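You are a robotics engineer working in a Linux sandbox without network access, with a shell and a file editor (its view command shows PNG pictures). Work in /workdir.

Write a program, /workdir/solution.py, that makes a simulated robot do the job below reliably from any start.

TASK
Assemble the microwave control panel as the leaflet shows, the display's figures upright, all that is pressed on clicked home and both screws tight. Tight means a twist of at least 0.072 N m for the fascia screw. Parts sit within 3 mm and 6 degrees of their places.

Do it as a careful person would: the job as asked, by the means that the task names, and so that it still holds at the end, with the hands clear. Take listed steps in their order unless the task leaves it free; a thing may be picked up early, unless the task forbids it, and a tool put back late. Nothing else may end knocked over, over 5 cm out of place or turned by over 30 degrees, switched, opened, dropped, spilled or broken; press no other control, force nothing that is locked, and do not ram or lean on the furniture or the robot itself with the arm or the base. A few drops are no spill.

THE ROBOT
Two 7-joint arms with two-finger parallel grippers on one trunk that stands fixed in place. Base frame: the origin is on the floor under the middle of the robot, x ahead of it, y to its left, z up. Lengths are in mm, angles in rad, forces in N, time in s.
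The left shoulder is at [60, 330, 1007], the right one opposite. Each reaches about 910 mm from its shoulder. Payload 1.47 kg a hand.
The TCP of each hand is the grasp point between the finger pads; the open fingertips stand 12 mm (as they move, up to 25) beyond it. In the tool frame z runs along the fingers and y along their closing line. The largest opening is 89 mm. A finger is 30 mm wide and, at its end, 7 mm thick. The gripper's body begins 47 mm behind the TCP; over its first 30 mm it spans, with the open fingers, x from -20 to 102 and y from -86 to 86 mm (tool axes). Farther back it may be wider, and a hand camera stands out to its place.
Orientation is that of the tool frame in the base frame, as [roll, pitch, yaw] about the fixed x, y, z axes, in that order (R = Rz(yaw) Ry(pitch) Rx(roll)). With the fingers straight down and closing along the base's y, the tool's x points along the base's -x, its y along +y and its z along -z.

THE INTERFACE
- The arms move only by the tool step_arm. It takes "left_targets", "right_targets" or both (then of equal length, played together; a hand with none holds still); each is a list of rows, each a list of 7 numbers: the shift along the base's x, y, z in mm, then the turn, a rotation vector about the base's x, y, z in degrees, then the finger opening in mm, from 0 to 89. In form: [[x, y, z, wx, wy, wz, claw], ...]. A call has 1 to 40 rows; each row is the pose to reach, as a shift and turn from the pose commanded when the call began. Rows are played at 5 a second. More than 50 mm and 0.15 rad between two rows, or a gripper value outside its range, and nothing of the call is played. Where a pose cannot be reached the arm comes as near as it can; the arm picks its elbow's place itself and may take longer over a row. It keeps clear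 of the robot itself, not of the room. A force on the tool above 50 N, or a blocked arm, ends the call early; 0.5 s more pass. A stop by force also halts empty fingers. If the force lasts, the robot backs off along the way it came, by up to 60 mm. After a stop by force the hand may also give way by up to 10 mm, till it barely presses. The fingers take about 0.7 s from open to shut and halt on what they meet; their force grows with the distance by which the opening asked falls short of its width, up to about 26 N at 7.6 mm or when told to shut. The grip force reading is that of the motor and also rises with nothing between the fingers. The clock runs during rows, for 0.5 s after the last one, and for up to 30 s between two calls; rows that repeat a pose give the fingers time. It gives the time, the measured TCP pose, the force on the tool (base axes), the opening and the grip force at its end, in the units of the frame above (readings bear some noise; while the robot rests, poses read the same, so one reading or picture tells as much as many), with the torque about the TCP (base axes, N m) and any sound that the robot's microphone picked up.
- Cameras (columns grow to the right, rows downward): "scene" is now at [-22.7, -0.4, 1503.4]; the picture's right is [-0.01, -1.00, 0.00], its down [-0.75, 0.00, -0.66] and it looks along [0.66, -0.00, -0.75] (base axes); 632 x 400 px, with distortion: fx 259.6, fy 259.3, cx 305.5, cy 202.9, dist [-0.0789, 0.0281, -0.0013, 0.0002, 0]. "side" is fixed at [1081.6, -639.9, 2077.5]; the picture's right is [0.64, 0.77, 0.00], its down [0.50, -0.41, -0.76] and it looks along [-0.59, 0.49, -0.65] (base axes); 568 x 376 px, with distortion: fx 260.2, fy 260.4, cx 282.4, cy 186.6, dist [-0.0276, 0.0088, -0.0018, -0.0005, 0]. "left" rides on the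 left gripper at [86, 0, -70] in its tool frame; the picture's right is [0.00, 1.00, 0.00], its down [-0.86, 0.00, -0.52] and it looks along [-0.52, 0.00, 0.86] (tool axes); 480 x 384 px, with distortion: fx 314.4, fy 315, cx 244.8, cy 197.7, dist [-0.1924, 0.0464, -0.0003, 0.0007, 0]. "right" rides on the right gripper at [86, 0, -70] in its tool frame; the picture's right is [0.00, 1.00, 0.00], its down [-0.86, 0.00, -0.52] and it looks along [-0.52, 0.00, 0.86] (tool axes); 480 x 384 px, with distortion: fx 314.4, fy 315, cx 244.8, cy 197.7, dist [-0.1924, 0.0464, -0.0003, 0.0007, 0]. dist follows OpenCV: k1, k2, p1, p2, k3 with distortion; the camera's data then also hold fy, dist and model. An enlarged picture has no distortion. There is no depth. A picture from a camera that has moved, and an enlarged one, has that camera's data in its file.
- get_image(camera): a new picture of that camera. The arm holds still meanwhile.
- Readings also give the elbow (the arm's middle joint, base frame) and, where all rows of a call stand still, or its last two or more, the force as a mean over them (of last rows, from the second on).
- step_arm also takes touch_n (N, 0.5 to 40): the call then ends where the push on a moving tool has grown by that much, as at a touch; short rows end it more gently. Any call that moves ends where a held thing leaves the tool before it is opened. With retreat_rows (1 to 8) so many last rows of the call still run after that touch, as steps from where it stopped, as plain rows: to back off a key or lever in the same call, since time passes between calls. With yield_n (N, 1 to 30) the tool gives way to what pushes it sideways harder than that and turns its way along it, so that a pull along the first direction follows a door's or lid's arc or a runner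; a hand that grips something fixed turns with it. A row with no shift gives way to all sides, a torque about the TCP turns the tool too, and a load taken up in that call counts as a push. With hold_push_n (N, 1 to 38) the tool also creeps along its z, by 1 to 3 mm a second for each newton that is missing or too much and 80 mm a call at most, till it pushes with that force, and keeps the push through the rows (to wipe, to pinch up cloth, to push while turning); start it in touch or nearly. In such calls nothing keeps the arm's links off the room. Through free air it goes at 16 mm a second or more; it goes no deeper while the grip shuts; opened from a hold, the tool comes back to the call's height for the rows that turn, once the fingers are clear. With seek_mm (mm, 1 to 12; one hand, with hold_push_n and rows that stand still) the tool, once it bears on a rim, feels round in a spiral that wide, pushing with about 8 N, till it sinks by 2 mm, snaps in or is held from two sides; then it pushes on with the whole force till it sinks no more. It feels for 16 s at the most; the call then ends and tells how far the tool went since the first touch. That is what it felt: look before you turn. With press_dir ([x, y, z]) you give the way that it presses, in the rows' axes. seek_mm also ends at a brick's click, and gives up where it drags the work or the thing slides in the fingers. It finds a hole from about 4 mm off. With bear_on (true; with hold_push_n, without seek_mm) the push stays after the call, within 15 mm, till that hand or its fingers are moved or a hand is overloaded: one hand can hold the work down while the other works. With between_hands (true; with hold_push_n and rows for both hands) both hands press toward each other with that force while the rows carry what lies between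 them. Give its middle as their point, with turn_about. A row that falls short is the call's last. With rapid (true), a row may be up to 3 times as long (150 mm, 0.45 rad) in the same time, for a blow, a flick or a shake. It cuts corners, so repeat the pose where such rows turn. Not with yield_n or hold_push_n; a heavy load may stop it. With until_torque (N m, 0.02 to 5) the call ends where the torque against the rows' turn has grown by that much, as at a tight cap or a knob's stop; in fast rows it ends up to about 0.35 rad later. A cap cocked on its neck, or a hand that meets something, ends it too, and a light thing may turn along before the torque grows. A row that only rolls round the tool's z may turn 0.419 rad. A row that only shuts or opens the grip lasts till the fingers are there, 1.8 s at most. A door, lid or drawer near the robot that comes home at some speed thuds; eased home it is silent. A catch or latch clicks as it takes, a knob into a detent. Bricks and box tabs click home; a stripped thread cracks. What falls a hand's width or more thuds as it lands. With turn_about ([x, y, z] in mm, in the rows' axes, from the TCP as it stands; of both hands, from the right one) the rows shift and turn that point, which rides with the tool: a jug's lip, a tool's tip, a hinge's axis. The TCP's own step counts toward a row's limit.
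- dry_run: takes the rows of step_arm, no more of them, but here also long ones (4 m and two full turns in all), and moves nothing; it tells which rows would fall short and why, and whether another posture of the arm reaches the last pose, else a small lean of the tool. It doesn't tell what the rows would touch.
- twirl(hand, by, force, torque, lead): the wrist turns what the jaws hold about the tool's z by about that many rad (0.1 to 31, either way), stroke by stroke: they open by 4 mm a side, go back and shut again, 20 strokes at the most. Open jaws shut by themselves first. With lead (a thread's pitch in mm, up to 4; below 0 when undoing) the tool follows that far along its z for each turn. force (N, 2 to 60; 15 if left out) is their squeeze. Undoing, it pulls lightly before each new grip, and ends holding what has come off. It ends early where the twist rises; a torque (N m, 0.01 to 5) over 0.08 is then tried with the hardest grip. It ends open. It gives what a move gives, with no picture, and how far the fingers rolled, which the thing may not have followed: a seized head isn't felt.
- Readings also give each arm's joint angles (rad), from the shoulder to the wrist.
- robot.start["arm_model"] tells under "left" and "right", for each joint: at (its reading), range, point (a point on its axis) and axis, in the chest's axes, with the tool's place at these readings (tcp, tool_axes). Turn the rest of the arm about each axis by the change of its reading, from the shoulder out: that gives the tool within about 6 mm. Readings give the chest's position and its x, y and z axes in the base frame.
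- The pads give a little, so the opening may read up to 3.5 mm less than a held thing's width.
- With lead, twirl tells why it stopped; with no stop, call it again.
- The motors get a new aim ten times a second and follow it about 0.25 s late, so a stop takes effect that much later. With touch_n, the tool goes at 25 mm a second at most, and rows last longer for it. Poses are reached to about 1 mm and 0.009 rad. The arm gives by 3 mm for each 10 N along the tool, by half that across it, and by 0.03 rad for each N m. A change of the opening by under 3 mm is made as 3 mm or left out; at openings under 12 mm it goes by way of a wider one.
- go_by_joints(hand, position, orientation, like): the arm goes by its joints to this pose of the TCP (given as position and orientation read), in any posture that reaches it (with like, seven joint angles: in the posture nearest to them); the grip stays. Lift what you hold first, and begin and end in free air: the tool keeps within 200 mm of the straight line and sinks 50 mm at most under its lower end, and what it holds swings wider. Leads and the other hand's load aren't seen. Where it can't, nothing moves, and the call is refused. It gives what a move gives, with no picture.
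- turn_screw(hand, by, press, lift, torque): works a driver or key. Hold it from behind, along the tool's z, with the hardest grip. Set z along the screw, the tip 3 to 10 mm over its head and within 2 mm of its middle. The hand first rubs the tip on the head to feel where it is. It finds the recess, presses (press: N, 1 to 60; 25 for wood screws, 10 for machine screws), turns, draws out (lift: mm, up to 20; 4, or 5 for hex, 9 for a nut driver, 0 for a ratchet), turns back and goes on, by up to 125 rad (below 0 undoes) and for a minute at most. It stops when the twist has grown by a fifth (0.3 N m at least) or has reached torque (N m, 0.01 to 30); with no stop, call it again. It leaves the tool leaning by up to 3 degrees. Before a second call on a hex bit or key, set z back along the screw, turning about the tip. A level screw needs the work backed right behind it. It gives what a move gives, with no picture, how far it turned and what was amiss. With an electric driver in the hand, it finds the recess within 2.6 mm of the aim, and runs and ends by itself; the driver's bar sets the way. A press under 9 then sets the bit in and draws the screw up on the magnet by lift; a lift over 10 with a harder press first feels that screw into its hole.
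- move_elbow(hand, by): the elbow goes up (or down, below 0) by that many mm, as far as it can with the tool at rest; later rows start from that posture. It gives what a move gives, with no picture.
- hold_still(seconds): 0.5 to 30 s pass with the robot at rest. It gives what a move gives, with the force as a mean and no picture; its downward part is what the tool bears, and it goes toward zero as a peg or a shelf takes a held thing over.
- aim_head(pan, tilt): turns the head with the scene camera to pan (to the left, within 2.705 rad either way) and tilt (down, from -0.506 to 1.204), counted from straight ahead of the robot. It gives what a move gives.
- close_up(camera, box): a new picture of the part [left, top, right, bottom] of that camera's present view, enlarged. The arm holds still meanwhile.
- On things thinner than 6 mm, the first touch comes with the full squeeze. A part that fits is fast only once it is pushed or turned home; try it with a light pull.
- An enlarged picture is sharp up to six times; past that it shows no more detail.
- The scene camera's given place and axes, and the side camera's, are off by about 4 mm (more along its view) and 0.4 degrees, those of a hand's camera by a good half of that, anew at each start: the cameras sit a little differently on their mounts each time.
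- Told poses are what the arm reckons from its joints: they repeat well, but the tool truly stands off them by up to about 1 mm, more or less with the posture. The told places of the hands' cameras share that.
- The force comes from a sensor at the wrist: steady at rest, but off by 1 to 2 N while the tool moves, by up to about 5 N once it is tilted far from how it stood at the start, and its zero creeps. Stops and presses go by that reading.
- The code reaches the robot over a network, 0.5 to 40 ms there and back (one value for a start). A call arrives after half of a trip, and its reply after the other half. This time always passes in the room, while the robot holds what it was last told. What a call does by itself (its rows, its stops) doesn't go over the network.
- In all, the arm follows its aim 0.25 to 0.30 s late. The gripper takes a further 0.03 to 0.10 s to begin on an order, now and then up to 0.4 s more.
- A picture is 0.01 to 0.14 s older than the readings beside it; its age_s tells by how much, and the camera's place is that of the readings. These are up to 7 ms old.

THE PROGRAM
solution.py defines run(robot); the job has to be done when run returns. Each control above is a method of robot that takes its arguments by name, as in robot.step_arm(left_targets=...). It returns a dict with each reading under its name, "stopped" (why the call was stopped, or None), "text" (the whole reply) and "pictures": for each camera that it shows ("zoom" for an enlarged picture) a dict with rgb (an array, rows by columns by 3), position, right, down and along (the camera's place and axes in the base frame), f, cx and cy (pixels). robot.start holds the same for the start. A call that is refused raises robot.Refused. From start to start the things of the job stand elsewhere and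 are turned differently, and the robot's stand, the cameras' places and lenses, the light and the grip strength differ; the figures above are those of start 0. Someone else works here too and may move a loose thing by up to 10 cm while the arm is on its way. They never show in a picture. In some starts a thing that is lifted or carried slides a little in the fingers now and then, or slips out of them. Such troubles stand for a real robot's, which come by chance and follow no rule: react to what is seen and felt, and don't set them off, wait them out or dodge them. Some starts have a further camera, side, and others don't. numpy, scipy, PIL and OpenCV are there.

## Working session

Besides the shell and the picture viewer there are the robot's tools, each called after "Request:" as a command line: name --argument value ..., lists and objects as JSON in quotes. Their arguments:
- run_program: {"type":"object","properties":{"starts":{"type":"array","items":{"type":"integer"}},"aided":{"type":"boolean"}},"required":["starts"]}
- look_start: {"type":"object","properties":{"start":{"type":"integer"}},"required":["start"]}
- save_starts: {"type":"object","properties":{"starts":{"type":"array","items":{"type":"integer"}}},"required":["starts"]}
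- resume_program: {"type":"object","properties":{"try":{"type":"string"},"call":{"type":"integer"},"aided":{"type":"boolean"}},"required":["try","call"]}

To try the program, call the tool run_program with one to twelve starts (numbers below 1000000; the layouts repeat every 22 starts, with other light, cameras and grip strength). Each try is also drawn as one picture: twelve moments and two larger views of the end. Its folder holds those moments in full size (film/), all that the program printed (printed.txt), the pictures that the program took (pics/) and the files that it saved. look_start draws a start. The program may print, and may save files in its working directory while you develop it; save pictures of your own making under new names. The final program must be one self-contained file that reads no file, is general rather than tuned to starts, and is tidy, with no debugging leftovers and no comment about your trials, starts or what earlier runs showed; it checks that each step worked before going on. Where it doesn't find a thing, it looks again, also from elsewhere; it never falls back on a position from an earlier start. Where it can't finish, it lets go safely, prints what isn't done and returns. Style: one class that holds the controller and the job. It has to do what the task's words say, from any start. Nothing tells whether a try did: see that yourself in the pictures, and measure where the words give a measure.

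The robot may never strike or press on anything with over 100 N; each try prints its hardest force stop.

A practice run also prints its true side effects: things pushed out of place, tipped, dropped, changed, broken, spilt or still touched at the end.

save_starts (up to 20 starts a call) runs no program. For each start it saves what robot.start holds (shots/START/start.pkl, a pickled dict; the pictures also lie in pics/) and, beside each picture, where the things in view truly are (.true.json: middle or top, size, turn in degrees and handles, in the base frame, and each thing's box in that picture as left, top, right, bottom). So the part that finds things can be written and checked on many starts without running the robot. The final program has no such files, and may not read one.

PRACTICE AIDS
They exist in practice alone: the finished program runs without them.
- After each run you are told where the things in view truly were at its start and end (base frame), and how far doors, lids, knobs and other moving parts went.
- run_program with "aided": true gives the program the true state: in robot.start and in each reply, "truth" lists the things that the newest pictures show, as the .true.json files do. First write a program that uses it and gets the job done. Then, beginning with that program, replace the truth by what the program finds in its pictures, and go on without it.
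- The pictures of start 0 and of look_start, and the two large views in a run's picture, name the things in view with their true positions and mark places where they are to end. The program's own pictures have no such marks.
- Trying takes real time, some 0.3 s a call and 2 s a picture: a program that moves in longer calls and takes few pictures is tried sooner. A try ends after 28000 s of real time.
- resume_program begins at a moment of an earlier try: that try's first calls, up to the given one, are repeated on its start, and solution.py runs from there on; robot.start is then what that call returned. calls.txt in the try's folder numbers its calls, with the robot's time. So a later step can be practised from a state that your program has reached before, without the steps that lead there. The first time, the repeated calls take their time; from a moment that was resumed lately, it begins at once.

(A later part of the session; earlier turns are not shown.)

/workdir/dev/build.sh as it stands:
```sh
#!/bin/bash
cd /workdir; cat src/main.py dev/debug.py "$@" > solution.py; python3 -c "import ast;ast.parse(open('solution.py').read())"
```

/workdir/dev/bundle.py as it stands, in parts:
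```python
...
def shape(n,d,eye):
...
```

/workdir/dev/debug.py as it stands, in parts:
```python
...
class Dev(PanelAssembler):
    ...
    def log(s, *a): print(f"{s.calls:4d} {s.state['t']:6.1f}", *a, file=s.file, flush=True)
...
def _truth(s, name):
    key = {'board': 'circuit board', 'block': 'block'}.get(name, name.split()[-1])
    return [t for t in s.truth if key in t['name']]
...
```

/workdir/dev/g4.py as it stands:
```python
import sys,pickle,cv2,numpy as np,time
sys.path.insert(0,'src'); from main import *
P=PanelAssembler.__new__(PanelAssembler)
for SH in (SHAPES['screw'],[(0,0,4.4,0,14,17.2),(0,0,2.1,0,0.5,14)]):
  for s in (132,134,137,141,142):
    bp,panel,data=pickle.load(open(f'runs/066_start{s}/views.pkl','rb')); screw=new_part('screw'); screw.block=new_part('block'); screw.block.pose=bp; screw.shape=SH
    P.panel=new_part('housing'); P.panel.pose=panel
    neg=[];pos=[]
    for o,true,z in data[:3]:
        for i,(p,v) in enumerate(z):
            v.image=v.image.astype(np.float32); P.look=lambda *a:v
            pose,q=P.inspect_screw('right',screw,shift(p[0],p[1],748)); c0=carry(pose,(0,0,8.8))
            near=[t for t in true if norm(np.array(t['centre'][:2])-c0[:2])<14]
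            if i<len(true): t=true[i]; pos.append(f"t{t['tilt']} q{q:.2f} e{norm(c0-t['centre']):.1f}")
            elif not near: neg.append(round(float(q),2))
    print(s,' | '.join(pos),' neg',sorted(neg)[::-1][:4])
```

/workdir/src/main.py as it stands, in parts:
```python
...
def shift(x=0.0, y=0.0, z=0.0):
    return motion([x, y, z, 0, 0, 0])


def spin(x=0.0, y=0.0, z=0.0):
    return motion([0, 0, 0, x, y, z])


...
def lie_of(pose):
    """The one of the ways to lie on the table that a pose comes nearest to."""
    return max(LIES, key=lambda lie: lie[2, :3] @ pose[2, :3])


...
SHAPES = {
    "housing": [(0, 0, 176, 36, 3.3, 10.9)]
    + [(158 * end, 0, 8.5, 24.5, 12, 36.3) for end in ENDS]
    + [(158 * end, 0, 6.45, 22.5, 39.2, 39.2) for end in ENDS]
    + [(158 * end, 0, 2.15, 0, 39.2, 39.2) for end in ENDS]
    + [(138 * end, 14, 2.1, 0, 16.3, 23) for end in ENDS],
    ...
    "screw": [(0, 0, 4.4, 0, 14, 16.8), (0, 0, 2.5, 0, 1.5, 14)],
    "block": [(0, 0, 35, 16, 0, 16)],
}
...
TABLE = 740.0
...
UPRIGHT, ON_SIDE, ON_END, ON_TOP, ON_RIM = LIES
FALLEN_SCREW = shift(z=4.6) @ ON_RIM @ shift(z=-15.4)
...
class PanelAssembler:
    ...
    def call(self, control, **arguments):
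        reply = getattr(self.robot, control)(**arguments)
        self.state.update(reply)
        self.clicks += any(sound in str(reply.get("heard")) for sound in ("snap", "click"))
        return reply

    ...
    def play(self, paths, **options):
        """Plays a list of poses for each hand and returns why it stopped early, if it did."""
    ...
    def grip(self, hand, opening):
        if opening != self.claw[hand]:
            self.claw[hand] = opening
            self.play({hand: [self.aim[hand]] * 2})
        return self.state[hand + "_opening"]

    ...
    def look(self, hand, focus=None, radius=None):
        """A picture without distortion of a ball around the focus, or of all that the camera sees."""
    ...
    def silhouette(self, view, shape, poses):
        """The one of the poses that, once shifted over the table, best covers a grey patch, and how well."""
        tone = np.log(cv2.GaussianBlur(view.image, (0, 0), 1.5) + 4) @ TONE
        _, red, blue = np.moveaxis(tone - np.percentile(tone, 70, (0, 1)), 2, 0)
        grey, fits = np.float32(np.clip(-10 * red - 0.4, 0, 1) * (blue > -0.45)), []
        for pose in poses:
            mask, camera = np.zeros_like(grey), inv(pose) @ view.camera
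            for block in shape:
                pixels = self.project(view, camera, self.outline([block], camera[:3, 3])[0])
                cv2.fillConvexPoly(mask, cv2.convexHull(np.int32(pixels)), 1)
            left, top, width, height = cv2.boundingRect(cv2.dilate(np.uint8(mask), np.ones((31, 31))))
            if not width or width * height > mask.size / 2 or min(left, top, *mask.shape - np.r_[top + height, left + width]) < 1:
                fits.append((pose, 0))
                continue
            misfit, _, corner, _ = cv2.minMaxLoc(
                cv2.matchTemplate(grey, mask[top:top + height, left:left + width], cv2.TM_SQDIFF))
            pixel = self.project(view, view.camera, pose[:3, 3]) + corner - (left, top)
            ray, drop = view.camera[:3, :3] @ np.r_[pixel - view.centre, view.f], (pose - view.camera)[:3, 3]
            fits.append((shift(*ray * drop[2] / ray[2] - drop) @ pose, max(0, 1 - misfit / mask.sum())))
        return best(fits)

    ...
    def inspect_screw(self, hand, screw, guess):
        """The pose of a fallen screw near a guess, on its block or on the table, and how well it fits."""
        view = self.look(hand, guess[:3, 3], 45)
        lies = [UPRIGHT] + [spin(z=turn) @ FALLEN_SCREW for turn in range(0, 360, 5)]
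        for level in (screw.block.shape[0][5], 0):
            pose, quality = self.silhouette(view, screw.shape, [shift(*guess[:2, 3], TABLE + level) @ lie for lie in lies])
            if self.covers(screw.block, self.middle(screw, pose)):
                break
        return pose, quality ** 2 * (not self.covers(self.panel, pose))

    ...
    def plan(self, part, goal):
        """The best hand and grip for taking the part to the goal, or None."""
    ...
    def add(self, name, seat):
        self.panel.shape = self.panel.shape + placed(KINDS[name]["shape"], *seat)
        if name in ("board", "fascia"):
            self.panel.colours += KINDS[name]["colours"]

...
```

```bash
cd /workdir; python3 - <<'EOF'
s=open('src/main.py').read()
def rep(a,b):
    global s
    assert s.count(a)==1,(s.count(a),a)
    s=s.replace(a,b)
rep('''            left, top, width, height = cv2.boundingRect(cv2.dilate(np.uint8(mask), np.ones((31, 31))))
            if not width or width * height > mask.size / 2 or min(left, top, *mask.shape - np.r_[top + height, left + width]) < 1:
                fits.append((pose, 0))
                continue
''','''            if not 0 < mask.sum() == mask[1:-1, 1:-1].sum():
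                return pose, 0
            left, top, width, height = cv2.boundingRect(cv2.dilate(np.uint8(mask), np.ones((31, 31))))
''')
rep('''        lies = [UPRIGHT] + [spin(z=turn) @ FALLEN_SCREW for turn in range(0, 360, 5)]
        for level in (screw.block.shape[0][5], 0):
            pose, quality = self.silhouette(view, screw.shape, [shift(*guess[:2, 3], TABLE + level) @ lie for lie in lies])
''','''        lies = [UPRIGHT] + [spin(z=turn) @ FALLEN_SCREW for turn in range(0, 360, 5)]
        for level in (screw.block.shape[0][5], 0):
            place = shift(*guess[:2, 3], TABLE + level)
            pose, quality = self.silhouette(view, SHAPES["screw's core"], [place @ lie for lie in lies])
''')
rep('''    "block": [(0, 0, 35''','''    "screw's core": [(0, 0, 4.4, 0, 14, 17.2), (0, 0, 2.1, 0, 0.5, 14)],
    "block": [(0, 0, 35''')
open('src/main.py','w').write(s)
EOF
sed -i 's/^for SH in .*/for SH in (SHAPES["screw"],):/' dev/g4.py; python3 dev/g4.py
cat > /tmp/e.py <<'EOF'
STOP = 15
_pick = Dev.pick
def _droppick(s, part, plan):
    _pick(s, part, plan)
    if part.name == 'screw' and s.step not in s.dropped and lie_of(part.pose) is UPRIGHT:
        s.dropped.add(s.step); rng = np.random.default_rng(int(abs(part.pose[0, 3] * 1000)))
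        if s.step == 12 and rng.random() < 0.4: return
        hand = plan.hand; far = rng.random() < 0.6
        way = s.panel.pose[:2, 3] - part.pose[:2, 3]; way = way / norm(way) * rng.uniform(0, 50) * far
        path = s.way(s.aim[hand], shift(*(way + rng.normal(0, 3, 2)), rng.uniform(20, 70) if far else 5) @ s.aim[hand], 20, 2)
        held = s.held.pop(hand); s.play({hand: path[:-1]}); s.claw[hand] = 20; s.play({hand: path[-1:] * 6}); s.grip(hand, 0); s.held[hand] = held
        s.call('hold_still', seconds=2); s.look(hand)
        s.log('DROP', [(t['centre'], t['yaw'], t.get('tilt')) for t in _truth(s, 'screw') if 'block' not in t['name']])
        raise RuntimeError('dropped on purpose')
Dev.pick = _droppick; Dev.dropped = set()
_att = Dev.attempt
def _att2(s, what, action, *a):
    if 2 <= s.step <= 9: s.step += 1; return True
    return _att(s, what, action, *a)
Dev.attempt = _att2
EOF
dev/build.sh /tmp/e.py
```

```text
132 t0 q0.69 e40.2 | t0 q0.76 e2.8 | t0 q0.64 e41.7 | t0 q0.69 e4.4 | t0 q0.59 e39.8 | t0 q0.64 e2.1  neg [0.25, 0.24, 0.23, 0.22]
134 t22 q0.05 e69.4 | t79 q0.60 e0.6 | t22 q0.00 e60.2 | t79 q0.63 e0.9 | t22 q0.08 e58.5 | t79 q0.62 e3.1  neg [0.35, 0.27, 0.27, 0.25]
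137 t0 q0.67 e0.6 | t80 q0.59 e1.4 | t0 q0.70 e1.2 | t80 q0.61 e1.8 | t0 q0.66 e3.7 | t80 q0.62 e5.3  neg [0.35, 0.3, 0.27, 0.26]
141 t80 q0.10 e3.6 | t180 q0.57 e3.6 | t80 q0.06 e6.7 | t180 q0.25 e19.6 | t80 q0.06 e43.5 | t180 q0.20 e12.3  neg [0.31, 0.27, 0.24, 0.05]
142 t80 q0.32 e14.3 | t0 q0.31 e1.2 | t80 q0.40 e0.7 | t0 q0.38 e15.7 | t80 q0.30 e15.5 | t0 q0.28 e0.5  neg [0.29, 0.29, 0.28, 0.28]
```

Request:
run_program --starts '[154,155,156,157,158,159,160,161,162,163]' --aided true

```text
start 154: the program ran to its end; ended at 656 s after 399 calls; force stops 0; side effects: cp screw0 is still touched; picture: runs/067_start154/film.png
truly, at the start (base frame, mm): panel housing middle [608.0, 13.0, 759.0], turned -72.0 degrees; panel circuit board middle [741.0, 29.0, 768.0], turned -89.0 degrees; panel fascia middle [818.0, 6.0, 755.0], turned -93.0 degrees; display module middle [625.0, 312.0, 751.0], turned -60.0 degrees; plug-in relay middle [672.0, 218.0, 748.0], turned -90.0 degrees; plug-in relay middle [593.0, 395.0, 748.0], turned -120.0 degrees; buzzer middle [641.0, 413.0, 747.0], turned -75.0 degrees; blue panel button middle [744.0, -180.0, 746.0], turned -92.0 degrees; yellow panel button middle [567.0, -229.0, 746.0], turned -113.0 degrees; red panel button middle [698.0, -195.0, 746.0], turned -86.0 degrees; green panel button middle [557.0, -271.0, 746.0], turned -89.0 degrees; panel knob middle [688.0, 324.0, 748.0], turned -73.0 degrees; panel knob middle [762.0, 415.0, 748.0], turned -73.0 degrees; fascia screw middle [720.0, -250.0, 757.0], turned -116.0 degrees; fascia screw block middle [712.0, -266.0, 748.0], turned -116.0 degrees; board rest middle [741.0, 29.0, 745.0], turned -89.0 degrees
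truly, at the end (base frame, mm): panel housing middle [608.0, 13.0, 759.0], turned -72.0 degrees; panel circuit board middle [608.0, 13.0, 774.0], turned -72.0 degrees; panel fascia middle [608.0, 13.0, 767.0], turned -72.0 degrees; display module middle [625.0, 312.0, 751.0], turned -60.0 degrees; plug-in relay middle [672.0, 218.0, 748.0], turned -90.0 degrees; plug-in relay middle [593.0, 395.0, 748.0], turned -120.0 degrees; buzzer middle [641.0, 413.0, 747.0], turned -75.0 degrees; blue panel button middle [744.0, -180.0, 746.0], turned -92.0 degrees; yellow panel button middle [567.0, -229.0, 746.0], turned -113.0 degrees; red panel button middle [698.0, -195.0, 746.0], turned -86.0 degrees; green panel button middle [557.0, -271.0, 746.0], turned -89.0 degrees; panel knob middle [688.0, 324.0, 748.0], turned -73.0 degrees; panel knob middle [762.0, 415.0, 748.0], turned -73.0 degrees; fascia screw middle [657.0, -137.0, 777.0], turned -82.0 degrees; fascia screw block middle [712.0, -266.0, 748.0], turned -116.0 degrees; board rest middle [741.0, 29.0, 745.0], turned -89.0 degrees
Try 1 to set the left screw in failed: dropped on purpose.

start 155: the program ran to its end; ended at 370 s after 271 calls; force stops 0; side effects: none; picture: runs/067_start155/film.png
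truly, at the start (base frame, mm): panel housing middle [643.0, 70.0, 759.0], turned -85.0 degrees; panel circuit board middle [740.0, 50.0, 768.0], turned -90.0 degrees; panel fascia middle [822.0, 78.0, 755.0], turned -94.0 degrees; display module middle [610.0, 300.0, 751.0], turned -63.0 degrees; plug-in relay middle [678.0, 282.0, 748.0], turned -82.0 degrees; plug-in relay middle [628.0, 366.0, 748.0], turned -71.0 degrees; buzzer middle [603.0, 447.0, 747.0], turned -50.0 degrees; blue panel button middle [741.0, -251.0, 746.0], turned -63.0 degrees; yellow panel button middle [564.0, -164.0, 746.0], turned -86.0 degrees; white panel button middle [602.0, -272.0, 746.0], turned -88.0 degrees; red panel button middle [707.0, -153.0, 746.0], turned -95.0 degrees; green panel button middle [719.0, -193.0, 746.0], turned -88.0 degrees; panel knob middle [719.0, 332.0, 748.0], turned -116.0 degrees; panel knob middle [774.0, 387.0, 748.0], turned -104.0 degrees; fascia screw middle [777.0, -156.0, 757.0], turned -98.0 degrees; fascia screw middle [772.0, -192.0, 757.0], turned -98.0 degrees
truly, at the end (base frame, mm): panel housing middle [643.0, 70.0, 759.0], turned -84.0 degrees; panel circuit board middle [643.0, 70.0, 774.0], turned -84.0 degrees; panel fascia middle [642.0, 71.0, 767.0], turned -84.0 degrees; display module middle [610.0, 301.0, 751.0], turned -64.0 degrees; plug-in relay middle [678.0, 282.0, 748.0], turned -82.0 degrees; plug-in relay middle [628.0, 366.0, 748.0], turned -71.0 degrees; buzzer middle [603.0, 447.0, 747.0], turned -50.0 degrees; red panel button middle [707.0, -153.0, 746.0], turned -95.0 degrees; green panel button middle [719.0, -193.0, 746.0], turned -88.0 degrees; panel knob middle [719.0, 332.0, 748.0], turned -116.0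 degrees; panel knob middle [774.0, 387.0, 748.0], turned -104.0 degrees; fascia screw middle [628.0, 228.0, 782.0], turned -57.0 degrees; fascia screw middle [772.0, -182.0, 759.0], turned -35.0 degrees; purple screwdriver middle [615.0, -378.0, 755.0], turned 14.0 degrees
Try 1 to set the left screw in failed: dropped on purpose.
Try 2 to set the left screw in failed: the fingers met something over the screw.
Try 1 to set the right screw in failed: no hand reaches the fallen screw.
Try 2 to set the right screw in failed: the fingers met something over the screw.
Try 3 to set the right screw in failed: the fingers met something over the screw.
Try 4 to set the right screw in failed: the fingers met something over the screw.
Try 5 to set the right screw in failed: the fingers met something over the screw.
Not done: set the right screw in, tighten the left screw, tighten the right screw, read the buttons' colours, set button 1 on, click button 1 home, set button 2 on, click button 2 home, set button 3 on, click button 3 home, set button 4 on, click button 4 home, set button 5 on, click button 5 home, set knob 1 on, click knob 1 home, set knob 2 on, click knob 2 home.

start 156: the program ran to its end; ended at 385 s after 296 calls; force stops 0; side effects: none; picture: runs/067_start156/film.png
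truly, at the start (base frame, mm): panel housing middle [600.0, 32.0, 759.0], turned -97.0 degrees; panel circuit board middle [718.0, 21.0, 768.0], turned -87.0 degrees; panel fascia middle [824.0, -54.0, 755.0], turned -93.0 degrees; display module middle [612.0, 343.0, 751.0], turned -100.0 degrees; plug-in relay middle [732.0, 205.0, 748.0], turned -79.0 degrees; plug-in relay middle [568.0, 387.0, 748.0], turned -124.0 degrees; buzzer middle [678.0, 403.0, 747.0], turned -108.0 degrees; blue panel button middle [549.0, -196.0, 746.0], turned -95.0 degrees; yellow panel button middle [611.0, -200.0, 746.0], turned -116.0 degrees; white panel button middle [664.0, -299.0, 746.0], turned -104.0 degrees; red panel button middle [653.0, -212.0, 746.0], turned -93.0 degrees; green panel button middle [592.0, -274.0, 746.0], turned -109.0 degrees; panel knob middle [676.0, 345.0, 748.0], turned -118.0 degrees; panel knob middle [744.0, 299.0, 748.0], turned -100.0 degrees; fascia screw middle [704.0, -194.0, 757.0], turned -75.0 degrees; fascia screw middle [713.0, -229.0, 757.0], turned -75.0 degrees
truly, at the end (base frame, mm): panel housing middle [600.0, 33.0, 759.0], turned -97.0 degrees; panel circuit board middle [600.0, 32.0, 774.0], turned -97.0 degrees; panel fascia middle [599.0, 32.0, 767.0], turned -97.0 degrees; display module middle [612.0, 343.0, 751.0], turned -100.0 degrees; plug-in relay middle [732.0, 205.0, 748.0], turned -79.0 degrees; plug-in relay middle [568.0, 387.0, 748.0], turned -124.0 degrees; buzzer middle [678.0, 403.0, 747.0], turned -108.0 degrees; blue panel button middle [549.0, -196.0, 746.0], turned -95.0 degrees; white panel button middle [664.0, -299.0, 746.0], turned -104.0 degrees; red panel button middle [653.0, -212.0,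 746.0], turned -93.0 degrees; green panel button middle [592.0, -274.0, 746.0], turned -109.0 degrees; panel knob middle [676.0, 345.0, 748.0], turned -118.0 degrees; panel knob middle [744.0, 299.0, 748.0], turned -100.0 degrees; fascia screw middle [551.0, -236.0, 743.0], turned -115.0 degrees; purple screwdriver middle [626.0, -387.0, 755.0], turned 22.0 degrees
Try 1 to set the right screw in failed: dropped on purpose.
Try 2 to set the right screw in failed: the hand did not get to its place.
Try 3 to set the right screw in failed: the hand did not get to its place.
Try 4 to set the right screw in failed: the hand did not get to its place.
Try 5 to set the right screw in failed: the hand did not get to its place.
Not done: set the right screw in, tighten the left screw, tighten the right screw, read the buttons' colours, set button 1 on, click button 1 home, set button 2 on, click button 2 home, set button 3 on, click button 3 home, set button 4 on, click button 4 home, set button 5 on, click button 5 home, set knob 1 on, click knob 1 home, set knob 2 on, click knob 2 home.

start 157: the program ran to its end; ended at 610 s after 391 calls; force stops 0; side effects: none; picture: runs/067_start157/film.png
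truly, at the start (base frame, mm): panel housing middle [611.0, 50.0, 759.0], turned -90.0 degrees; panel circuit board middle [749.0, 17.0, 768.0], turned -89.0 degrees; panel fascia middle [832.0, -16.0, 755.0], turned -86.0 degrees; display module middle [643.0, 307.0, 751.0], turned -116.0 degrees; plug-in relay middle [783.0, 197.0, 748.0], turned -71.0 degrees; plug-in relay middle [633.0, 391.0, 748.0], turned -59.0 degrees; buzzer middle [715.0, 407.0, 747.0], turned -118.0 degrees; blue panel button middle [575.0, -203.0, 746.0], turned -80.0 degrees; yellow panel button middle [542.0, -155.0, 746.0], turned -72.0 degrees; white panel button middle [525.0, -214.0, 746.0], turned -115.0 degrees; red panel button middle [693.0, -98.0, 746.0], turned -67.0 degrees; green panel button middle [559.0, -250.0, 746.0], turned -73.0 degrees; panel knob middle [730.0, 234.0, 748.0], turned -76.0 degrees; panel knob middle [858.0, 368.0, 748.0], turned -123.0 degrees
truly, at the end (base frame, mm): panel housing middle [611.0, 51.0, 759.0], turned -90.0 degrees; panel circuit board middle [611.0, 50.0, 774.0], turned -90.0 degrees; panel fascia middle [610.0, 50.0, 767.0], turned -90.0 degrees; display module middle [643.0, 307.0, 751.0], turned -116.0 degrees; plug-in relay middle [783.0, 197.0, 748.0], turned -71.0 degrees; plug-in relay middle [633.0, 391.0, 748.0], turned -59.0 degrees; buzzer middle [715.0, 407.0, 747.0], turned -118.0 degrees; yellow panel button middle [542.0, -155.0, 746.0], turned -72.0 degrees; red panel button middle [693.0, -98.0, 746.0], turned -67.0 degrees; panel knob middle [730.0, 234.0, 748.0], turned -76.0 degrees; panel knob middle [858.0, 368.0, 748.0], turned -123.0 degrees; fascia screw middle [610.0, -107.0, 777.0], turned -10.0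 degrees; fascia screw block middle [736.0, -195.0, 748.0], turned -82.0 degrees; board rest middle [749.0, 17.0, 745.0], turned -89.0 degrees; purple screwdriver middle [746.0, -317.0, 755.0], turned 5.0 degrees; leaflet middle [1018.0, 36.0, 873.0], turned -80.0 degrees
Try 1 to set the right screw in failed: dropped on purpose.

start 158: the program ran to its end; ended at 419 s after 292 calls; force stops 0; side effects: none; picture: runs/067_start158/film.png
truly, at the start (base frame, mm): panel housing middle [598.0, 49.0, 759.0], turned -85.0 degrees; panel circuit board middle [707.0, 88.0, 768.0], turned -91.0 degrees; panel fascia middle [830.0, 46.0, 755.0], turned -89.0 degrees; display module middle [606.0, 310.0, 751.0], turned -68.0 degrees; plug-in relay middle [680.0, 269.0, 748.0], turned -100.0 degrees; plug-in relay middle [787.0, 247.0, 748.0], turned -101.0 degrees; buzzer middle [725.0, 401.0, 747.0], turned -118.0 degrees; blue panel button middle [756.0, -140.0, 746.0], turned -100.0 degrees; yellow panel button middle [524.0, -90.0, 746.0], turned -91.0 degrees; white panel button middle [618.0, -206.0, 746.0], turned -123.0 degrees; red panel button middle [622.0, -162.0, 746.0], turned -118.0 degrees; green panel button middle [565.0, -277.0, 746.0], turned -99.0 degrees; panel knob middle [901.0, 199.0, 748.0], turned -100.0 degrees; panel knob middle [646.0, 376.0, 748.0], turned -67.0 degrees; fascia screw middle [730.0, -211.0, 757.0], turned -103.0 degrees; fascia screw middle [722.0, -246.0, 757.0], turned -103.0 degrees
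truly, at the end (base frame, mm): panel housing middle [597.0, 49.0, 759.0], turned -86.0 degrees; panel circuit board middle [597.0, 49.0, 774.0], turned -86.0 degrees; panel fascia middle [597.0, 50.0, 767.0], turned -86.0 degrees; display module middle [606.0, 310.0, 751.0], turned -68.0 degrees; plug-in relay middle [680.0, 269.0, 748.0], turned -100.0 degrees; plug-in relay middle [787.0, 247.0, 748.0], turned -101.0 degrees; buzzer middle [725.0, 401.0, 747.0], turned -118.0 degrees; blue panel button middle [756.0, -140.0, 746.0], turned -100.0 degrees; yellow panel button middle [524.0, -90.0, 746.0], turned -91.0 degrees; white panel button middle [618.0, -206.0, 746.0], turned -123.0 degrees; red panel button middle [622.0, -162.0, 746.0], turned -118.0 degrees; panel knob middle [901.0, 199.0, 748.0], turned -100.0 degrees; panel knob middle [646.0, 376.0, 748.0], turned -67.0 degrees; fascia screw middle [722.0, -182.0, 749.0], turned 173.0 degrees; fascia screw middle [585.0, 206.0, 782.0], turned -55.0 degrees; purple screwdriver middle [777.0, -382.0, 755.0], turned -14.0 degrees
Try 1 to set the left screw in failed: dropped on purpose.
Try 1 to set the right screw in failed: the fingers did not get the screw.
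Try 2 to set the right screw in failed: the fingers did not get the screw.
Try 3 to set the right screw in failed: the fingers did not get the screw.
Try 4 to set the right screw in failed: the fingers did not get the screw.
Try 5 to set the right screw in failed: the fingers did not get the screw.
Not done: set the right screw in, tighten the left screw, tighten the right screw, read the buttons' colours, set button 1 on, click button 1 home, set button 2 on, click button 2 home, set button 3 on, click button 3 home, set button 4 on, click button 4 home, set button 5 on, click button 5 home, set knob 1 on, click knob 1 home, set knob 2 on, click knob 2 home.

start 159: the program ran to its end; ended at 714 s after 407 calls; force stops 0; side effects: cp screw1 is still touched; picture: runs/067_start159/film.png
truly, at the start (base frame, mm): panel housing middle [614.0, 76.0, 759.0], turned -87.0 degrees; panel circuit board middle [725.0, 112.0, 768.0], turned -82.0 degrees; panel fascia middle [837.0, -9.0, 755.0], turned -98.0 degrees; display module middle [533.0, 242.0, 751.0], turned -95.0 degrees; plug-in relay middle [636.0, 287.0, 748.0], turned -105.0 degrees; plug-in relay middle [653.0, 326.0, 748.0], turned -110.0 degrees; buzzer middle [577.0, 407.0, 747.0], turned -82.0 degrees; blue panel button middle [557.0, -155.0, 746.0], turned -123.0 degrees; yellow panel button middle [684.0, -124.0, 746.0], turned -107.0 degrees; white panel button middle [591.0, -192.0, 746.0], turned -94.0 degrees; red panel button middle [741.0, -154.0, 746.0], turned -105.0 degrees; green panel button middle [688.0, -285.0, 746.0], turned -101.0 degrees; panel knob middle [879.0, 241.0, 748.0], turned -117.0 degrees; panel knob middle [808.0, 254.0, 748.0], turned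 -118.0 degrees; fascia screw middle [747.0, -237.0, 757.0], turned -82.0 degrees; fascia screw middle [752.0, -273.0, 757.0], turned -82.0 degrees
truly, at the end (base frame, mm): panel housing middle [599.0, 78.0, 759.0], turned -84.0 degrees; panel circuit board middle [598.0, 78.0, 774.0], turned -84.0 degrees; panel fascia middle [598.0, 79.0, 767.0], turned -84.0 degrees; display module middle [529.0, 242.0, 751.0], turned -90.0 degrees; plug-in relay middle [636.0, 287.0, 748.0], turned -105.0 degrees; plug-in relay middle [653.0, 326.0, 748.0], turned -110.0 degrees; buzzer middle [577.0, 407.0, 747.0], turned -82.0 degrees; blue panel button middle [557.0, -155.0, 746.0], turned -123.0 degrees; yellow panel button middle [684.0, -124.0, 746.0], turned -107.0 degrees; white panel button middle [591.0, -192.0, 746.0], turned -94.0 degrees; red panel button middle [741.0, -154.0, 746.0], turned -105.0 degrees; green panel button middle [688.0, -285.0, 746.0], turned -101.0 degrees; panel knob middle [879.0, 241.0, 748.0], turned -117.0 degrees; panel knob middle [808.0, 254.0, 748.0], turned -118.0 degrees; fascia screw middle [615.0, -79.0, 777.0], turned -101.0 degrees; fascia screw block middle [750.0, -255.0, 748.0], turned -82.0 degrees
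Try 1 to lay the board in failed: the board does not go into its seat.
Try 1 to set the right screw in failed: dropped on purpose.

start 160: the program ran to its end; ended at 586 s after 353 calls; force stops 0; side effects: none; picture: runs/067_start160/film.png
truly, at the start (base frame, mm): panel housing middle [622.0, 50.0, 759.0], turned -97.0 degrees; panel circuit board middle [734.0, 24.0, 768.0], turned -89.0 degrees; panel fascia middle [826.0, 84.0, 755.0], turned -94.0 degrees; display module middle [724.0, 222.0, 751.0], turned -53.0 degrees; plug-in relay middle [610.0, 330.0, 748.0], turned -55.0 degrees; plug-in relay middle [570.0, 342.0, 748.0], turned -88.0 degrees; buzzer middle [632.0, 418.0, 747.0], turned -112.0 degrees; blue panel button middle [565.0, -187.0, 746.0], turned -58.0 degrees; yellow panel button middle [522.0, -214.0, 746.0], turned -67.0 degrees; white panel button middle [712.0, -180.0, 746.0], turned -79.0 degrees; red panel button middle [658.0, -189.0, 746.0], turned -65.0 degrees; green panel button middle [614.0, -209.0, 746.0], turned -99.0 degrees; panel knob middle [683.0, 353.0, 748.0], turned -95.0 degrees; panel knob middle [730.0, 409.0, 748.0], turned -81.0 degrees; fascia screw middle [735.0, -222.0, 757.0], turned -92.0 degrees; fascia screw middle [734.0, -258.0, 757.0], turned -92.0 degrees
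truly, at the end (base frame, mm): panel housing middle [621.0, 50.0, 759.0], turned -97.0 degrees; panel circuit board middle [621.0, 50.0, 774.0], turned -97.0 degrees; panel fascia middle [621.0, 49.0, 767.0], turned -97.0 degrees; display module middle [724.0, 222.0, 751.0], turned -53.0 degrees; plug-in relay middle [610.0, 330.0, 748.0], turned -55.0 degrees; plug-in relay middle [570.0, 342.0, 748.0], turned -88.0 degrees; buzzer middle [632.0, 418.0, 747.0], turned -112.0 degrees; blue panel button middle [565.0, -187.0, 746.0], turned -58.0 degrees; yellow panel button middle [522.0, -214.0, 746.0], turned -67.0 degrees; white panel button middle [712.0, -180.0, 746.0], turned -79.0 degrees; red panel button middle [658.0, -189.0, 746.0], turned -65.0 degrees; green panel button middle [614.0, -209.0, 746.0], turned -99.0 degrees; panel knob middle [683.0, 353.0, 748.0], turned -95.0 degrees; panel knob middle [730.0, 409.0, 748.0], turned -81.0 degrees; fascia screw middle [641.0, 207.0, 777.0], turned -111.0 degrees; fascia screw middle [601.0, -107.0, 777.0], turned -112.0 degrees
Try 1 to set the right screw in failed: dropped on purpose.

start 161: the program ran to its end; ended at 283 s after 221 calls; force stops 0; side effects: none; picture: runs/067_start161/film.png
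truly, at the start (base frame, mm): panel housing middle [605.0, 15.0, 759.0], turned -73.0 degrees; panel circuit board middle [733.0, 64.0, 768.0], turned -89.0 degrees; panel fascia middle [811.0, 82.0, 755.0], turned -89.0 degrees; display module middle [572.0, 291.0, 751.0], turned -70.0 degrees; plug-in relay middle [666.0, 222.0, 748.0], turned -72.0 degrees; plug-in relay middle [664.0, 361.0, 748.0], turned -121.0 degrees; buzzer middle [784.0, 392.0, 747.0], turned -123.0 degrees; blue panel button middle [660.0, -249.0, 746.0], turned -98.0 degrees; yellow panel button middle [566.0, -199.0, 746.0], turned -90.0 degrees; white panel button middle [744.0, -258.0, 746.0], turned -93.0 degrees; red panel button middle [702.0, -210.0, 746.0], turned -103.0 degrees; green panel button middle [596.0, -260.0, 746.0], turned -69.0 degrees; panel knob middle [734.0, 270.0, 748.0], turned -61.0 degrees; panel knob middle [763.0, 343.0, 748.0], turned -103.0 degrees; fascia screw middle [753.0, -131.0, 757.0], turned -80.0 degrees; fascia screw middle [760.0, -167.0, 757.0], turned -80.0 degrees
truly, at the end (base frame, mm): panel housing middle [605.0, 15.0, 759.0], turned -73.0 degrees; panel circuit board middle [604.0, 14.0, 774.0], turned -73.0 degrees; panel fascia middle [605.0, 15.0, 767.0], turned -73.0 degrees; display module middle [572.0, 291.0, 751.0], turned -70.0 degrees; plug-in relay middle [666.0, 222.0, 748.0], turned -72.0 degrees; plug-in relay middle [664.0, 361.0, 748.0], turned -121.0 degrees; buzzer middle [784.0, 392.0, 747.0], turned -123.0 degrees; red panel button middle [702.0, -210.0, 746.0], turned -103.0 degrees; panel knob middle [734.0, 270.0, 748.0], turned -61.0 degrees; panel knob middle [763.0, 343.0, 748.0], turned -103.0 degrees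; fascia screw middle [741.0, -100.0, 743.0], turned -22.0 degrees
Try 1 to set the right screw in failed: dropped on purpose.
Try 2 to set the right screw in failed: no hand reaches the fallen screw.
Try 3 to set the right screw in failed: no hand reaches the fallen screw.
Try 4 to set the right screw in failed: no hand reaches the fallen screw.
Try 5 to set the right screw in failed: no hand reaches the fallen screw.
Not done: set the right screw in, tighten the left screw, tighten the right screw, read the buttons' colours, set button 1 on, click button 1 home, set button 2 on, click button 2 home, set button 3 on, click button 3 home, set button 4 on, click button 4 home, set button 5 on, click button 5 home, set knob 1 on, click knob 1 home, set knob 2 on, click knob 2 home.

start 162: the program ran to its end; ended at 695 s after 435 calls; force stops 0; side effects: none; picture: runs/067_start162/film.png
truly, at the start (base frame, mm): panel housing middle [599.0, 63.0, 759.0], turned -103.0 degrees; panel circuit board middle [737.0, 35.0, 768.0], turned -88.0 degrees; panel fascia middle [815.0, 54.0, 755.0], turned -93.0 degrees; display module middle [560.0, 318.0, 751.0], turned -79.0 degrees; plug-in relay middle [747.0, 209.0, 748.0], turned -71.0 degrees; plug-in relay middle [607.0, 306.0, 748.0], turned -98.0 degrees; buzzer middle [783.0, 357.0, 747.0], turned -119.0 degrees; blue panel button middle [654.0, -146.0, 746.0], turned -129.0 degrees; yellow panel button middle [545.0, -166.0, 746.0], turned -122.0 degrees; white panel button middle [592.0, -280.0, 746.0], turned -92.0 degrees; red panel button middle [641.0, -217.0, 746.0], turned -86.0 degrees; green panel button middle [548.0, -207.0, 746.0], turned -112.0 degrees; panel knob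 middle [819.0, 289.0, 748.0], turned -97.0 degrees; panel knob middle [718.0, 330.0, 748.0], turned -83.0 degrees; fascia screw middle [708.0, -196.0, 757.0], turned -62.0 degrees; fascia screw middle [725.0, -227.0, 757.0], turned -62.0 degrees
truly, at the end (base frame, mm): panel housing middle [599.0, 64.0, 759.0], turned -103.0 degrees; panel circuit board middle [599.0, 64.0, 774.0], turned -104.0 degrees; panel fascia middle [598.0, 64.0, 767.0], turned -103.0 degrees; display module middle [560.0, 318.0, 751.0], turned -79.0 degrees; plug-in relay middle [747.0, 209.0, 748.0], turned -71.0 degrees; plug-in relay middle [607.0, 306.0, 748.0], turned -98.0 degrees; buzzer middle [783.0, 357.0, 747.0], turned -119.0 degrees; blue panel button middle [654.0, -146.0, 746.0], turned -129.0 degrees; yellow panel button middle [545.0, -166.0, 746.0], turned -122.0 degrees; red panel button middle [641.0, -217.0, 746.0], turned -86.0 degrees; green panel button middle [548.0, -207.0, 746.0], turned -112.0 degrees; panel knob middle [819.0, 289.0, 748.0], turned -97.0 degrees; panel knob middle [718.0, 330.0, 748.0], turned -83.0 degrees; fascia screw middle [635.0, 217.0, 777.0], turned -56.0 degrees; fascia screw middle [562.0, -90.0, 777.0], turned -26.0 degrees; fascia screw block middle [716.0, -211.0, 748.0], turned -61.0 degrees
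Try 1 to set the left screw in failed: dropped on purpose.
Try 2 to set the left screw in failed: the right hand met something on its way down.

start 163: the program ran to its end; ended at 606 s after 389 calls; force stops 0; side effects: none; picture: runs/067_start163/film.png
truly, at the start (base frame, mm): panel housing middle [625.0, 23.0, 759.0], turned -90.0 degrees; panel circuit board middle [709.0, 21.0, 768.0], turned -92.0 degrees; panel fascia middle [830.0, -18.0, 755.0], turned -86.0 degrees; display module middle [606.0, 277.0, 751.0], turned -60.0 degrees; plug-in relay middle [664.0, 228.0, 748.0], turned -105.0 degrees; plug-in relay middle [662.0, 270.0, 748.0], turned -119.0 degrees; buzzer middle [759.0, 299.0, 747.0], turned -64.0 degrees; blue panel button middle [775.0, -258.0, 746.0], turned -65.0 degrees; yellow panel button middle [544.0, -120.0, 746.0], turned -75.0 degrees; white panel button middle [566.0, -325.0, 746.0], turned -116.0 degrees; red panel button middle [569.0, -198.0, 746.0], turned -124.0 degrees; green panel button middle [574.0, -254.0, 746.0], turned -86.0 degrees; panel knob middle [741.0, 229.0, 748.0], turned -89.0 degrees; panel knob middle [815.0, 295.0, 748.0], turned -65.0 degrees; fascia screw middle [718.0, -224.0, 757.0], turned -91.0 degrees; fascia screw middle [718.0, -260.0, 757.0], turned -91.0 degrees
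truly, at the end (base frame, mm): panel housing middle [624.0, 23.0, 759.0], turned -90.0 degrees; panel circuit board middle [624.0, 23.0, 774.0], turned -90.0 degrees; panel fascia middle [624.0, 23.0, 767.0], turned -90.0 degrees; display module middle [606.0, 277.0, 751.0], turned -60.0 degrees; plug-in relay middle [664.0, 228.0, 748.0], turned -105.0 degrees; plug-in relay middle [662.0, 270.0, 748.0], turned -119.0 degrees; buzzer middle [759.0, 299.0, 747.0], turned -64.0 degrees; blue panel button middle [775.0, -258.0, 746.0], turned -65.0 degrees; yellow panel button middle [544.0, -120.0, 746.0], turned -75.0 degrees; red panel button middle [569.0, -198.0, 746.0], turned -124.0 degrees; panel knob middle [741.0, 229.0, 748.0], turned -89.0 degrees; panel knob middle [815.0, 295.0, 748.0], turned -65.0 degrees; fascia screw middle [623.0, -135.0, 777.0], turned -6.0 degrees; fascia screw middle [625.0, 181.0, 777.0], turned -92.0 degrees; fascia screw block middle [717.0, -242.0, 748.0], turned -92.0 degrees; board rest middle [709.0, 21.0, 745.0], turned -92.0 degrees
Try 1 to set the right screw in failed: dropped on purpose.
```

```bash
cd /workdir; for s in 154 155 156 157 158 159 160 161 162 163; do echo "== $s"; grep -h "DROP\|FAIL\|retrieve done\|inspect_screw q 0.[4-9]" runs/067_start$s/log.txt | cut -c1-190 | head -9; done
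```

```text
== 154
 145  182.8 DROP [([735.0, -317.0, 743.0], 12.0, 80), ([705.0, -282.0, 757.0], -116.0, 0)]
 189  243.5   inspect_screw q 0.71 [734.6 -317.4 743.4]@10.0 TRUE fascia screw [735.0 -317.0 743.0]@12.0 tilt 80 z [736.0, 751.0]
 206  273.7   retrieve done
 215  278.2   inspect_screw q 0.73 [547.5 -150.2 743.4]@-90.0 TRUE fascia screw [547.0 -150.0 743.0]@-88.0 tilt 80 z [736.0, 751.0]
 225  295.1   retrieve done
== 155
 132  170.7 DROP [([777.0, -156.0, 757.0], -98.0, 0), ([772.0, -180.0, 759.0], -32.0, 80)]
 193  255.8   inspect_screw q 0.61 [771.2 -182.2 759.4]@-175.0 TRUE fascia screw [771.0 -182.0 759.0]@-35.0 tilt 79 z [752.0, 767.0]
 193  255.8   FAIL retrieve RuntimeError('no hand reaches the fallen screw')
== 156
 171  212.2 DROP [([699.0, -205.0, 759.0], -58.0, 80), ([619.0, 189.0, 782.0], -51.0, 0)]
 187  229.6   inspect_screw q 0.68 [698.4 -203.6 759.4]@-25.0 TRUE fascia screw [699.0 -205.0 759.0]@-58.0 tilt 80 z [752.0, 767.0]
 204  256.1   retrieve done
 212  260.3   inspect_screw q 0.73 [551.5 -235.8 743.4]@-80.0 TRUE fascia screw [551.0 -236.0 743.0]@-115.0 tilt 80 z [736.0, 751.0]
 216  270.5   FAIL retrieve RuntimeError('the hand did not get to its place')
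 233  290.5   inspect_screw q 0.73 [551.1 -235.8 743.4]@-80.0 TRUE fascia screw [551.0 -236.0 743.0]@-115.0 tilt 80 z [736.0, 751.0]
 237  301.6   FAIL retrieve RuntimeError('the hand did not get to its place')
 265  329.9   inspect_screw q 0.69 [550.7 -236.5 743.4]@-80.0 TRUE fascia screw [551.0 -236.0 743.0]@-115.0 tilt 80 z [736.0, 751.0]
 270  342.6   FAIL retrieve RuntimeError('the hand did not get to its place')
== 157
 158  205.7 DROP [([713.0, -134.0, 743.0], -24.0, 80)]
 178  223.8   inspect_screw q 0.63 [713.0 -134.2 743.4]@-170.0 TRUE fascia screw [713.0 -134.0 743.0]@-24.0 tilt 80 z [736.0, 751.0]
 195  253.2   retrieve done
 207  257.7   inspect_screw q 0.64 [543.8 -108.1 743.4]@-90.0 TRUE fascia screw [544.0 -108.0 743.0]@55.0 tilt 80 z [736.0, 751.0]
 217  276.5   retrieve done
== 158
 145  184.0 DROP [([715.0, -184.0, 749.0], 168.0, 180), ([722.0, -246.0, 757.0], -102.0, 0)]
 189  242.9   inspect_screw q 0.55 [712.9 -183.3 748.4]@0.0 TRUE fascia screw [715.0 -184.0 749.0]@168.0 tilt 180 z [740.0, 758.0]
 212  281.9   inspect_screw q 0.56 [716.0 -181.7 748.4]@0.0 TRUE fascia screw [718.0 -183.0 749.0]@160.0 tilt 180 z [740.0, 758.0]
 235  322.9   inspect_screw q 0.54 [718.2 -180.9 748.4]@0.0 TRUE fascia screw [721.0 -182.0 749.0]@161.0 tilt 179 z [740.0, 758.0]
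 258  358.8   inspect_screw q 0.54 [715.8 -181.5 748.4]@0.0 TRUE fascia screw [718.0 -183.0 749.0]@163.0 tilt 180 z [740.0, 758.0]
 281  394.3   inspect_screw q 0.56 [717.4 -181.1 748.4]@0.0 TRUE fascia screw [720.0 -182.0 749.0]@167.0 tilt 180 z [740.0, 758.0]
== 159
 181  285.2 DROP [([581.0, 234.0, 782.0], -39.0, 0), ([744.0, -272.0, 759.0], -96.0, 78)]
 197  304.2   inspect_screw q 0.75 [743.8 -272.8 759.4]@-100.0 TRUE fascia screw [744.0 -272.0 759.0]@-96.0 tilt 78 z [752.0, 767.0]
 214  331.2   retrieve done
 223  335.7   inspect_screw q 0.73 [546.8 -113.5 743.4]@-90.0 TRUE fascia screw [547.0 -114.0 743.0]@-87.0 tilt 80 z [736.0, 751.0]
 233  352.4   retrieve done
== 160
 158  205.4 DROP [([640.0, 206.0, 782.0], -67.0, 0), ([733.0, -257.0, 757.0], -95.0, 0)]
== 161
 160  213.0 DROP [([741.0, -100.0, 743.0], -22.0, 80), ([558.0, 165.0, 782.0], -44.0, 0)]
 176  230.8   inspect_screw q 0.58 [741.6 -99.6 743.4]@160.0 TRUE fascia screw [741.0 -100.0 743.0]@-22.0 tilt 80 z [736.0, 751.0]
 176  230.8   FAIL retrieve RuntimeError('no hand reaches the fallen screw')
 190  246.1   inspect_screw q 0.62 [742.1 -99.6 743.4]@160.0 TRUE fascia screw [741.0 -100.0 743.0]@-22.0 tilt 80 z [736.0, 751.0]
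 190  246.1   FAIL retrieve RuntimeError('no hand reaches the fallen screw')
 204  261.4   inspect_screw q 0.62 [742.2 -100.2 743.4]@160.0 TRUE fascia screw [741.0 -100.0 743.0]@-22.0 tilt 80 z [736.0, 751.0]
 204  261.4   FAIL retrieve RuntimeError('no hand reaches the fallen screw')
 218  278.3   inspect_screw q 0.62 [741.0 -100.3 743.4]@160.0 TRUE fascia screw [741.0 -100.0 743.0]@-22.0 tilt 80 z [736.0, 751.0]
 218  278.3   FAIL retrieve RuntimeError('no hand reaches the fallen screw')
== 162
 134  179.6 DROP [([708.0, -196.0, 757.0], -62.0, 0), ([721.0, -214.0, 759.0], -28.0, 80)]
 150  197.4   inspect_screw q 0.62 [721.1 -215.2 759.4]@160.0 TRUE fascia screw [721.0 -214.0 759.0]@-28.0 tilt 80 z [752.0, 767.0]
 156  208.2   FAIL lower RuntimeError('the right hand met something on its way down')
 156  208.2   FAIL retrieve RuntimeError('the right hand met something on its way down')
 197  261.1   inspect_screw q 0.57 [717.6 -213.1 759.4]@155.0 TRUE fascia screw [718.0 -212.0 759.0]@-58.0 tilt 80 z [752.0, 767.0]
 214  287.7   retrieve done
 223  293.2   inspect_screw q 0.66 [539.5 -256.4 743.4]@180.0 TRUE fascia screw [540.0 -255.0 743.0]@-34.0 tilt 80 z [736.0, 751.0]
 240  320.5   retrieve done
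 251  325.1   inspect_screw q 0.70 [546.1 -250.3 743.4]@-90.0 TRUE fascia screw [546.0 -250.0 743.0]@55.0 tilt 80 z [736.0, 751.0]
== 163
 160  208.6 DROP [([702.0, -142.0, 743.0], -15.0, 80), ([624.0, 181.0, 782.0], -64.0, 0)]
 177  226.8   inspect_screw q 0.62 [703.8 -140.6 743.4]@-165.0 TRUE fascia screw [702.0 -142.0 743.0]@-15.0 tilt 80 z [736.0, 751.0]
 194  253.6   retrieve done
 203  258.0   inspect_screw q 0.66 [548.4 -162.7 743.4]@-90.0 TRUE fascia screw [547.0 -164.0 743.0]@55.0 tilt 80 z [736.0, 751.0]
 213  274.4   retrieve done
```

```bash
cd /workdir; sed -n '/STEP 2 /,/STEP 11/p' runs/067_start159/log.txt | grep -v "inspect_long\|   m0.. locate" | cut -c1-200 | head -50; echo; tail -14 runs/067_start154/log.txt | cut -c1-260; tail -8 runs/067_start159/log.txt | cut -c1-260
```

```text
  33   47.8 STEP 2 lay the board in
  38   51.2   find board [725.5 111.7 750.0]@-81.9 TRUE panel circuit board [725.0 112.0 768.0]@-82.0 tilt 0 z [750.0, 785.0]
  38   51.2   plan left tilt 0 grip [-11.2 8.3 32.0]@90.0 twist 25/26
  45   64.6   grip 26.0 28.4
  46   64.6     m014 measure_held q=0.65 [724.9 111.3 750.6]@-81.8 d [-0.3 -0.0 0.3 -0.5 0.7 0.2] [0.65]
  46   64.6   measure_held [724.9 111.3 750.6]@-81.8 tilt 0.9 TRUE panel circuit board [725.0 111.0 768.0]@-82.0 tilt 0 z [750.0, 785.0]
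  53   71.4     m018 measure_held q=0.66 [614.4 75.2 804.0]@-87.2 d [0.0 0.1 0.0 -0.1 0.1 0.1] [0.66, 0.66, 0.37, 0.34, 0.33]
  53   71.4   measure_held [614.4 75.2 804.0]@-87.2 tilt 0.1 TRUE panel circuit board [614.0 75.0 821.0]@-88.0 tilt 1 z [802.0, 840.0]
  55   76.3   lower err [0.7 -0.4 12.6 -0.5 -0.1 -0.1] F [-0.5 -0.5 0.1]
  56   78.8   push 4 err [0.5 0.1 12.9 -0.4 -0.2 -0.1] F [-0.9 0.0 3.5]
  57   83.7       STOP step_arm stopped in row 2 (left hand): it sank and bears again, or is held from two sides; the commanded pose is now the measured one
  58   86.2   push 4 err [1.8 -1.9 4.0 -0.9 0.6 0.4] F [-0.6 0.4 3.9]
  60  105.6   push 4 err [-3.3 -1.2 3.1 -0.2 0.6 3.4] F [0.6 0.5 4.0]
  62  124.5   push 4 err [-10.8 -0.3 2.0 0.9 1.6 4.2] F [-1.8 0.4 4.0]
  69  128.8   find housing [598.5 75.5 740.0]@-83.5 TRUE panel housing [599.0 77.0 759.0]@-84.0 tilt 0 z [740.0, 779.0]
  74  136.7     m026 measure_held q=0.45 [597.6 75.7 803.4]@-83.3 d [-1.2 -0.0 -0.1 0.2 -3.5 0.1] [0.45, 0.41, 0.35, 0.36, 0.37]
  74  136.7   measure_held [597.6 75.7 803.4]@-83.3 tilt 3.6 TRUE panel circuit board [596.0 75.0 823.0]@-84.0 tilt 2 z [802.0, 843.0]
  76  142.3   lower err [0.9 0.1 12.1 0.4 -0.2 -0.0] F [-0.5 -0.1 0.2]
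  77  144.8   push 4 err [0.5 -0.0 12.1 0.3 0.2 -0.1] F [-0.6 0.4 3.6]
  78  149.5       STOP step_arm stopped in row 2 (left hand): it sank and bears again, or is held from two sides; the commanded pose is now the measured one
  79  152.0   push 4 err [1.9 -2.2 2.9 -0.6 -0.8 0.3] F [-1.2 0.2 3.2]
  81  154.5 CHECKPOINT real 228
  81  154.5 STEP 11 fit the fascia

 378  602.4   grip 8.9 27.7
 382  610.0   grip 8.9 27.8
 387  618.3   grip 0.0 22.3
 389  623.2       hold 37 [-1.5 -0.6 3.0]
 390  623.2       turn 0.085 True [-1.5 -0.6 3.0] [657.0 -137.0 777.0]@-76.0 tilt 0 z [768.0, 786.0] stopped in row 11 (right hand): the torque grew by the amount asked; the commanded pose is now the measured one
 391  625.9       hold 37 [-2.7 -1.3 4.6]
 392  625.9       turn 0.085 True [-2.7 -1.3 4.6] [657.0 -137.0 777.0]@-76.0 tilt 0 z [768.0, 786.0] stopped in row 11 (right hand): the torque grew by the amount asked; the commanded pose is now the measured one
 393  638.1       hold 37 [-0.2 -2.9 39.4]
 394  638.1       turn 0.1275 False [-0.2 -2.9 39.4] [657.0 -137.0 777.0]@-79.0 tilt 0 z [768.0, 786.0] None
 395  646.3       hold 37 [-2.1 -6.3 39.9]
 396  646.3       turn 0.1275 False [-2.1 -6.3 39.9] [657.0 -137.0 777.0]@-81.0 tilt 0 z [768.0, 786.0] None
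 397  654.5       hold 37 [-5.5 -9.7 42.0]
 398  654.5       turn 0.1275 False [-5.5 -9.7 42.0] [657.0 -137.0 777.0]@-82.0 tilt 0 z [768.0, 786.0] None
 399  655.6 CHECKPOINT real 1265
 399  675.1       turn 0.085 True [-1.1 -0.3 4.6] [615.0 -79.0 777.0]@-92.0 tilt 0 z [768.0, 786.0] stopped in row 11 (right hand): the torque grew by the amount asked; the commanded pose is now the measured one
 400  688.5       hold 37 [-1.4 -4.0 42.6]
 401  688.5       turn 0.1275 False [-1.4 -4.0 42.6] [615.0 -79.0 777.0]@-96.0 tilt 0 z [768.0, 786.0] None
 402  700.0       hold 37 [0.9 -6.3 40.0]
 403  700.0       turn 0.1275 False [0.9 -6.3 40.0] [615.0 -79.0 777.0]@-99.0 tilt 0 z [768.0, 786.0] None
 404  713.0       hold 37 [-0.1 -9.4 39.3]
 405  713.0       turn 0.1275 False [-0.1 -9.4 39.3] [615.0 -79.0 777.0]@-101.0 tilt 0 z [768.0, 786.0] None
 406  714.0 CHECKPOINT real 1340
```

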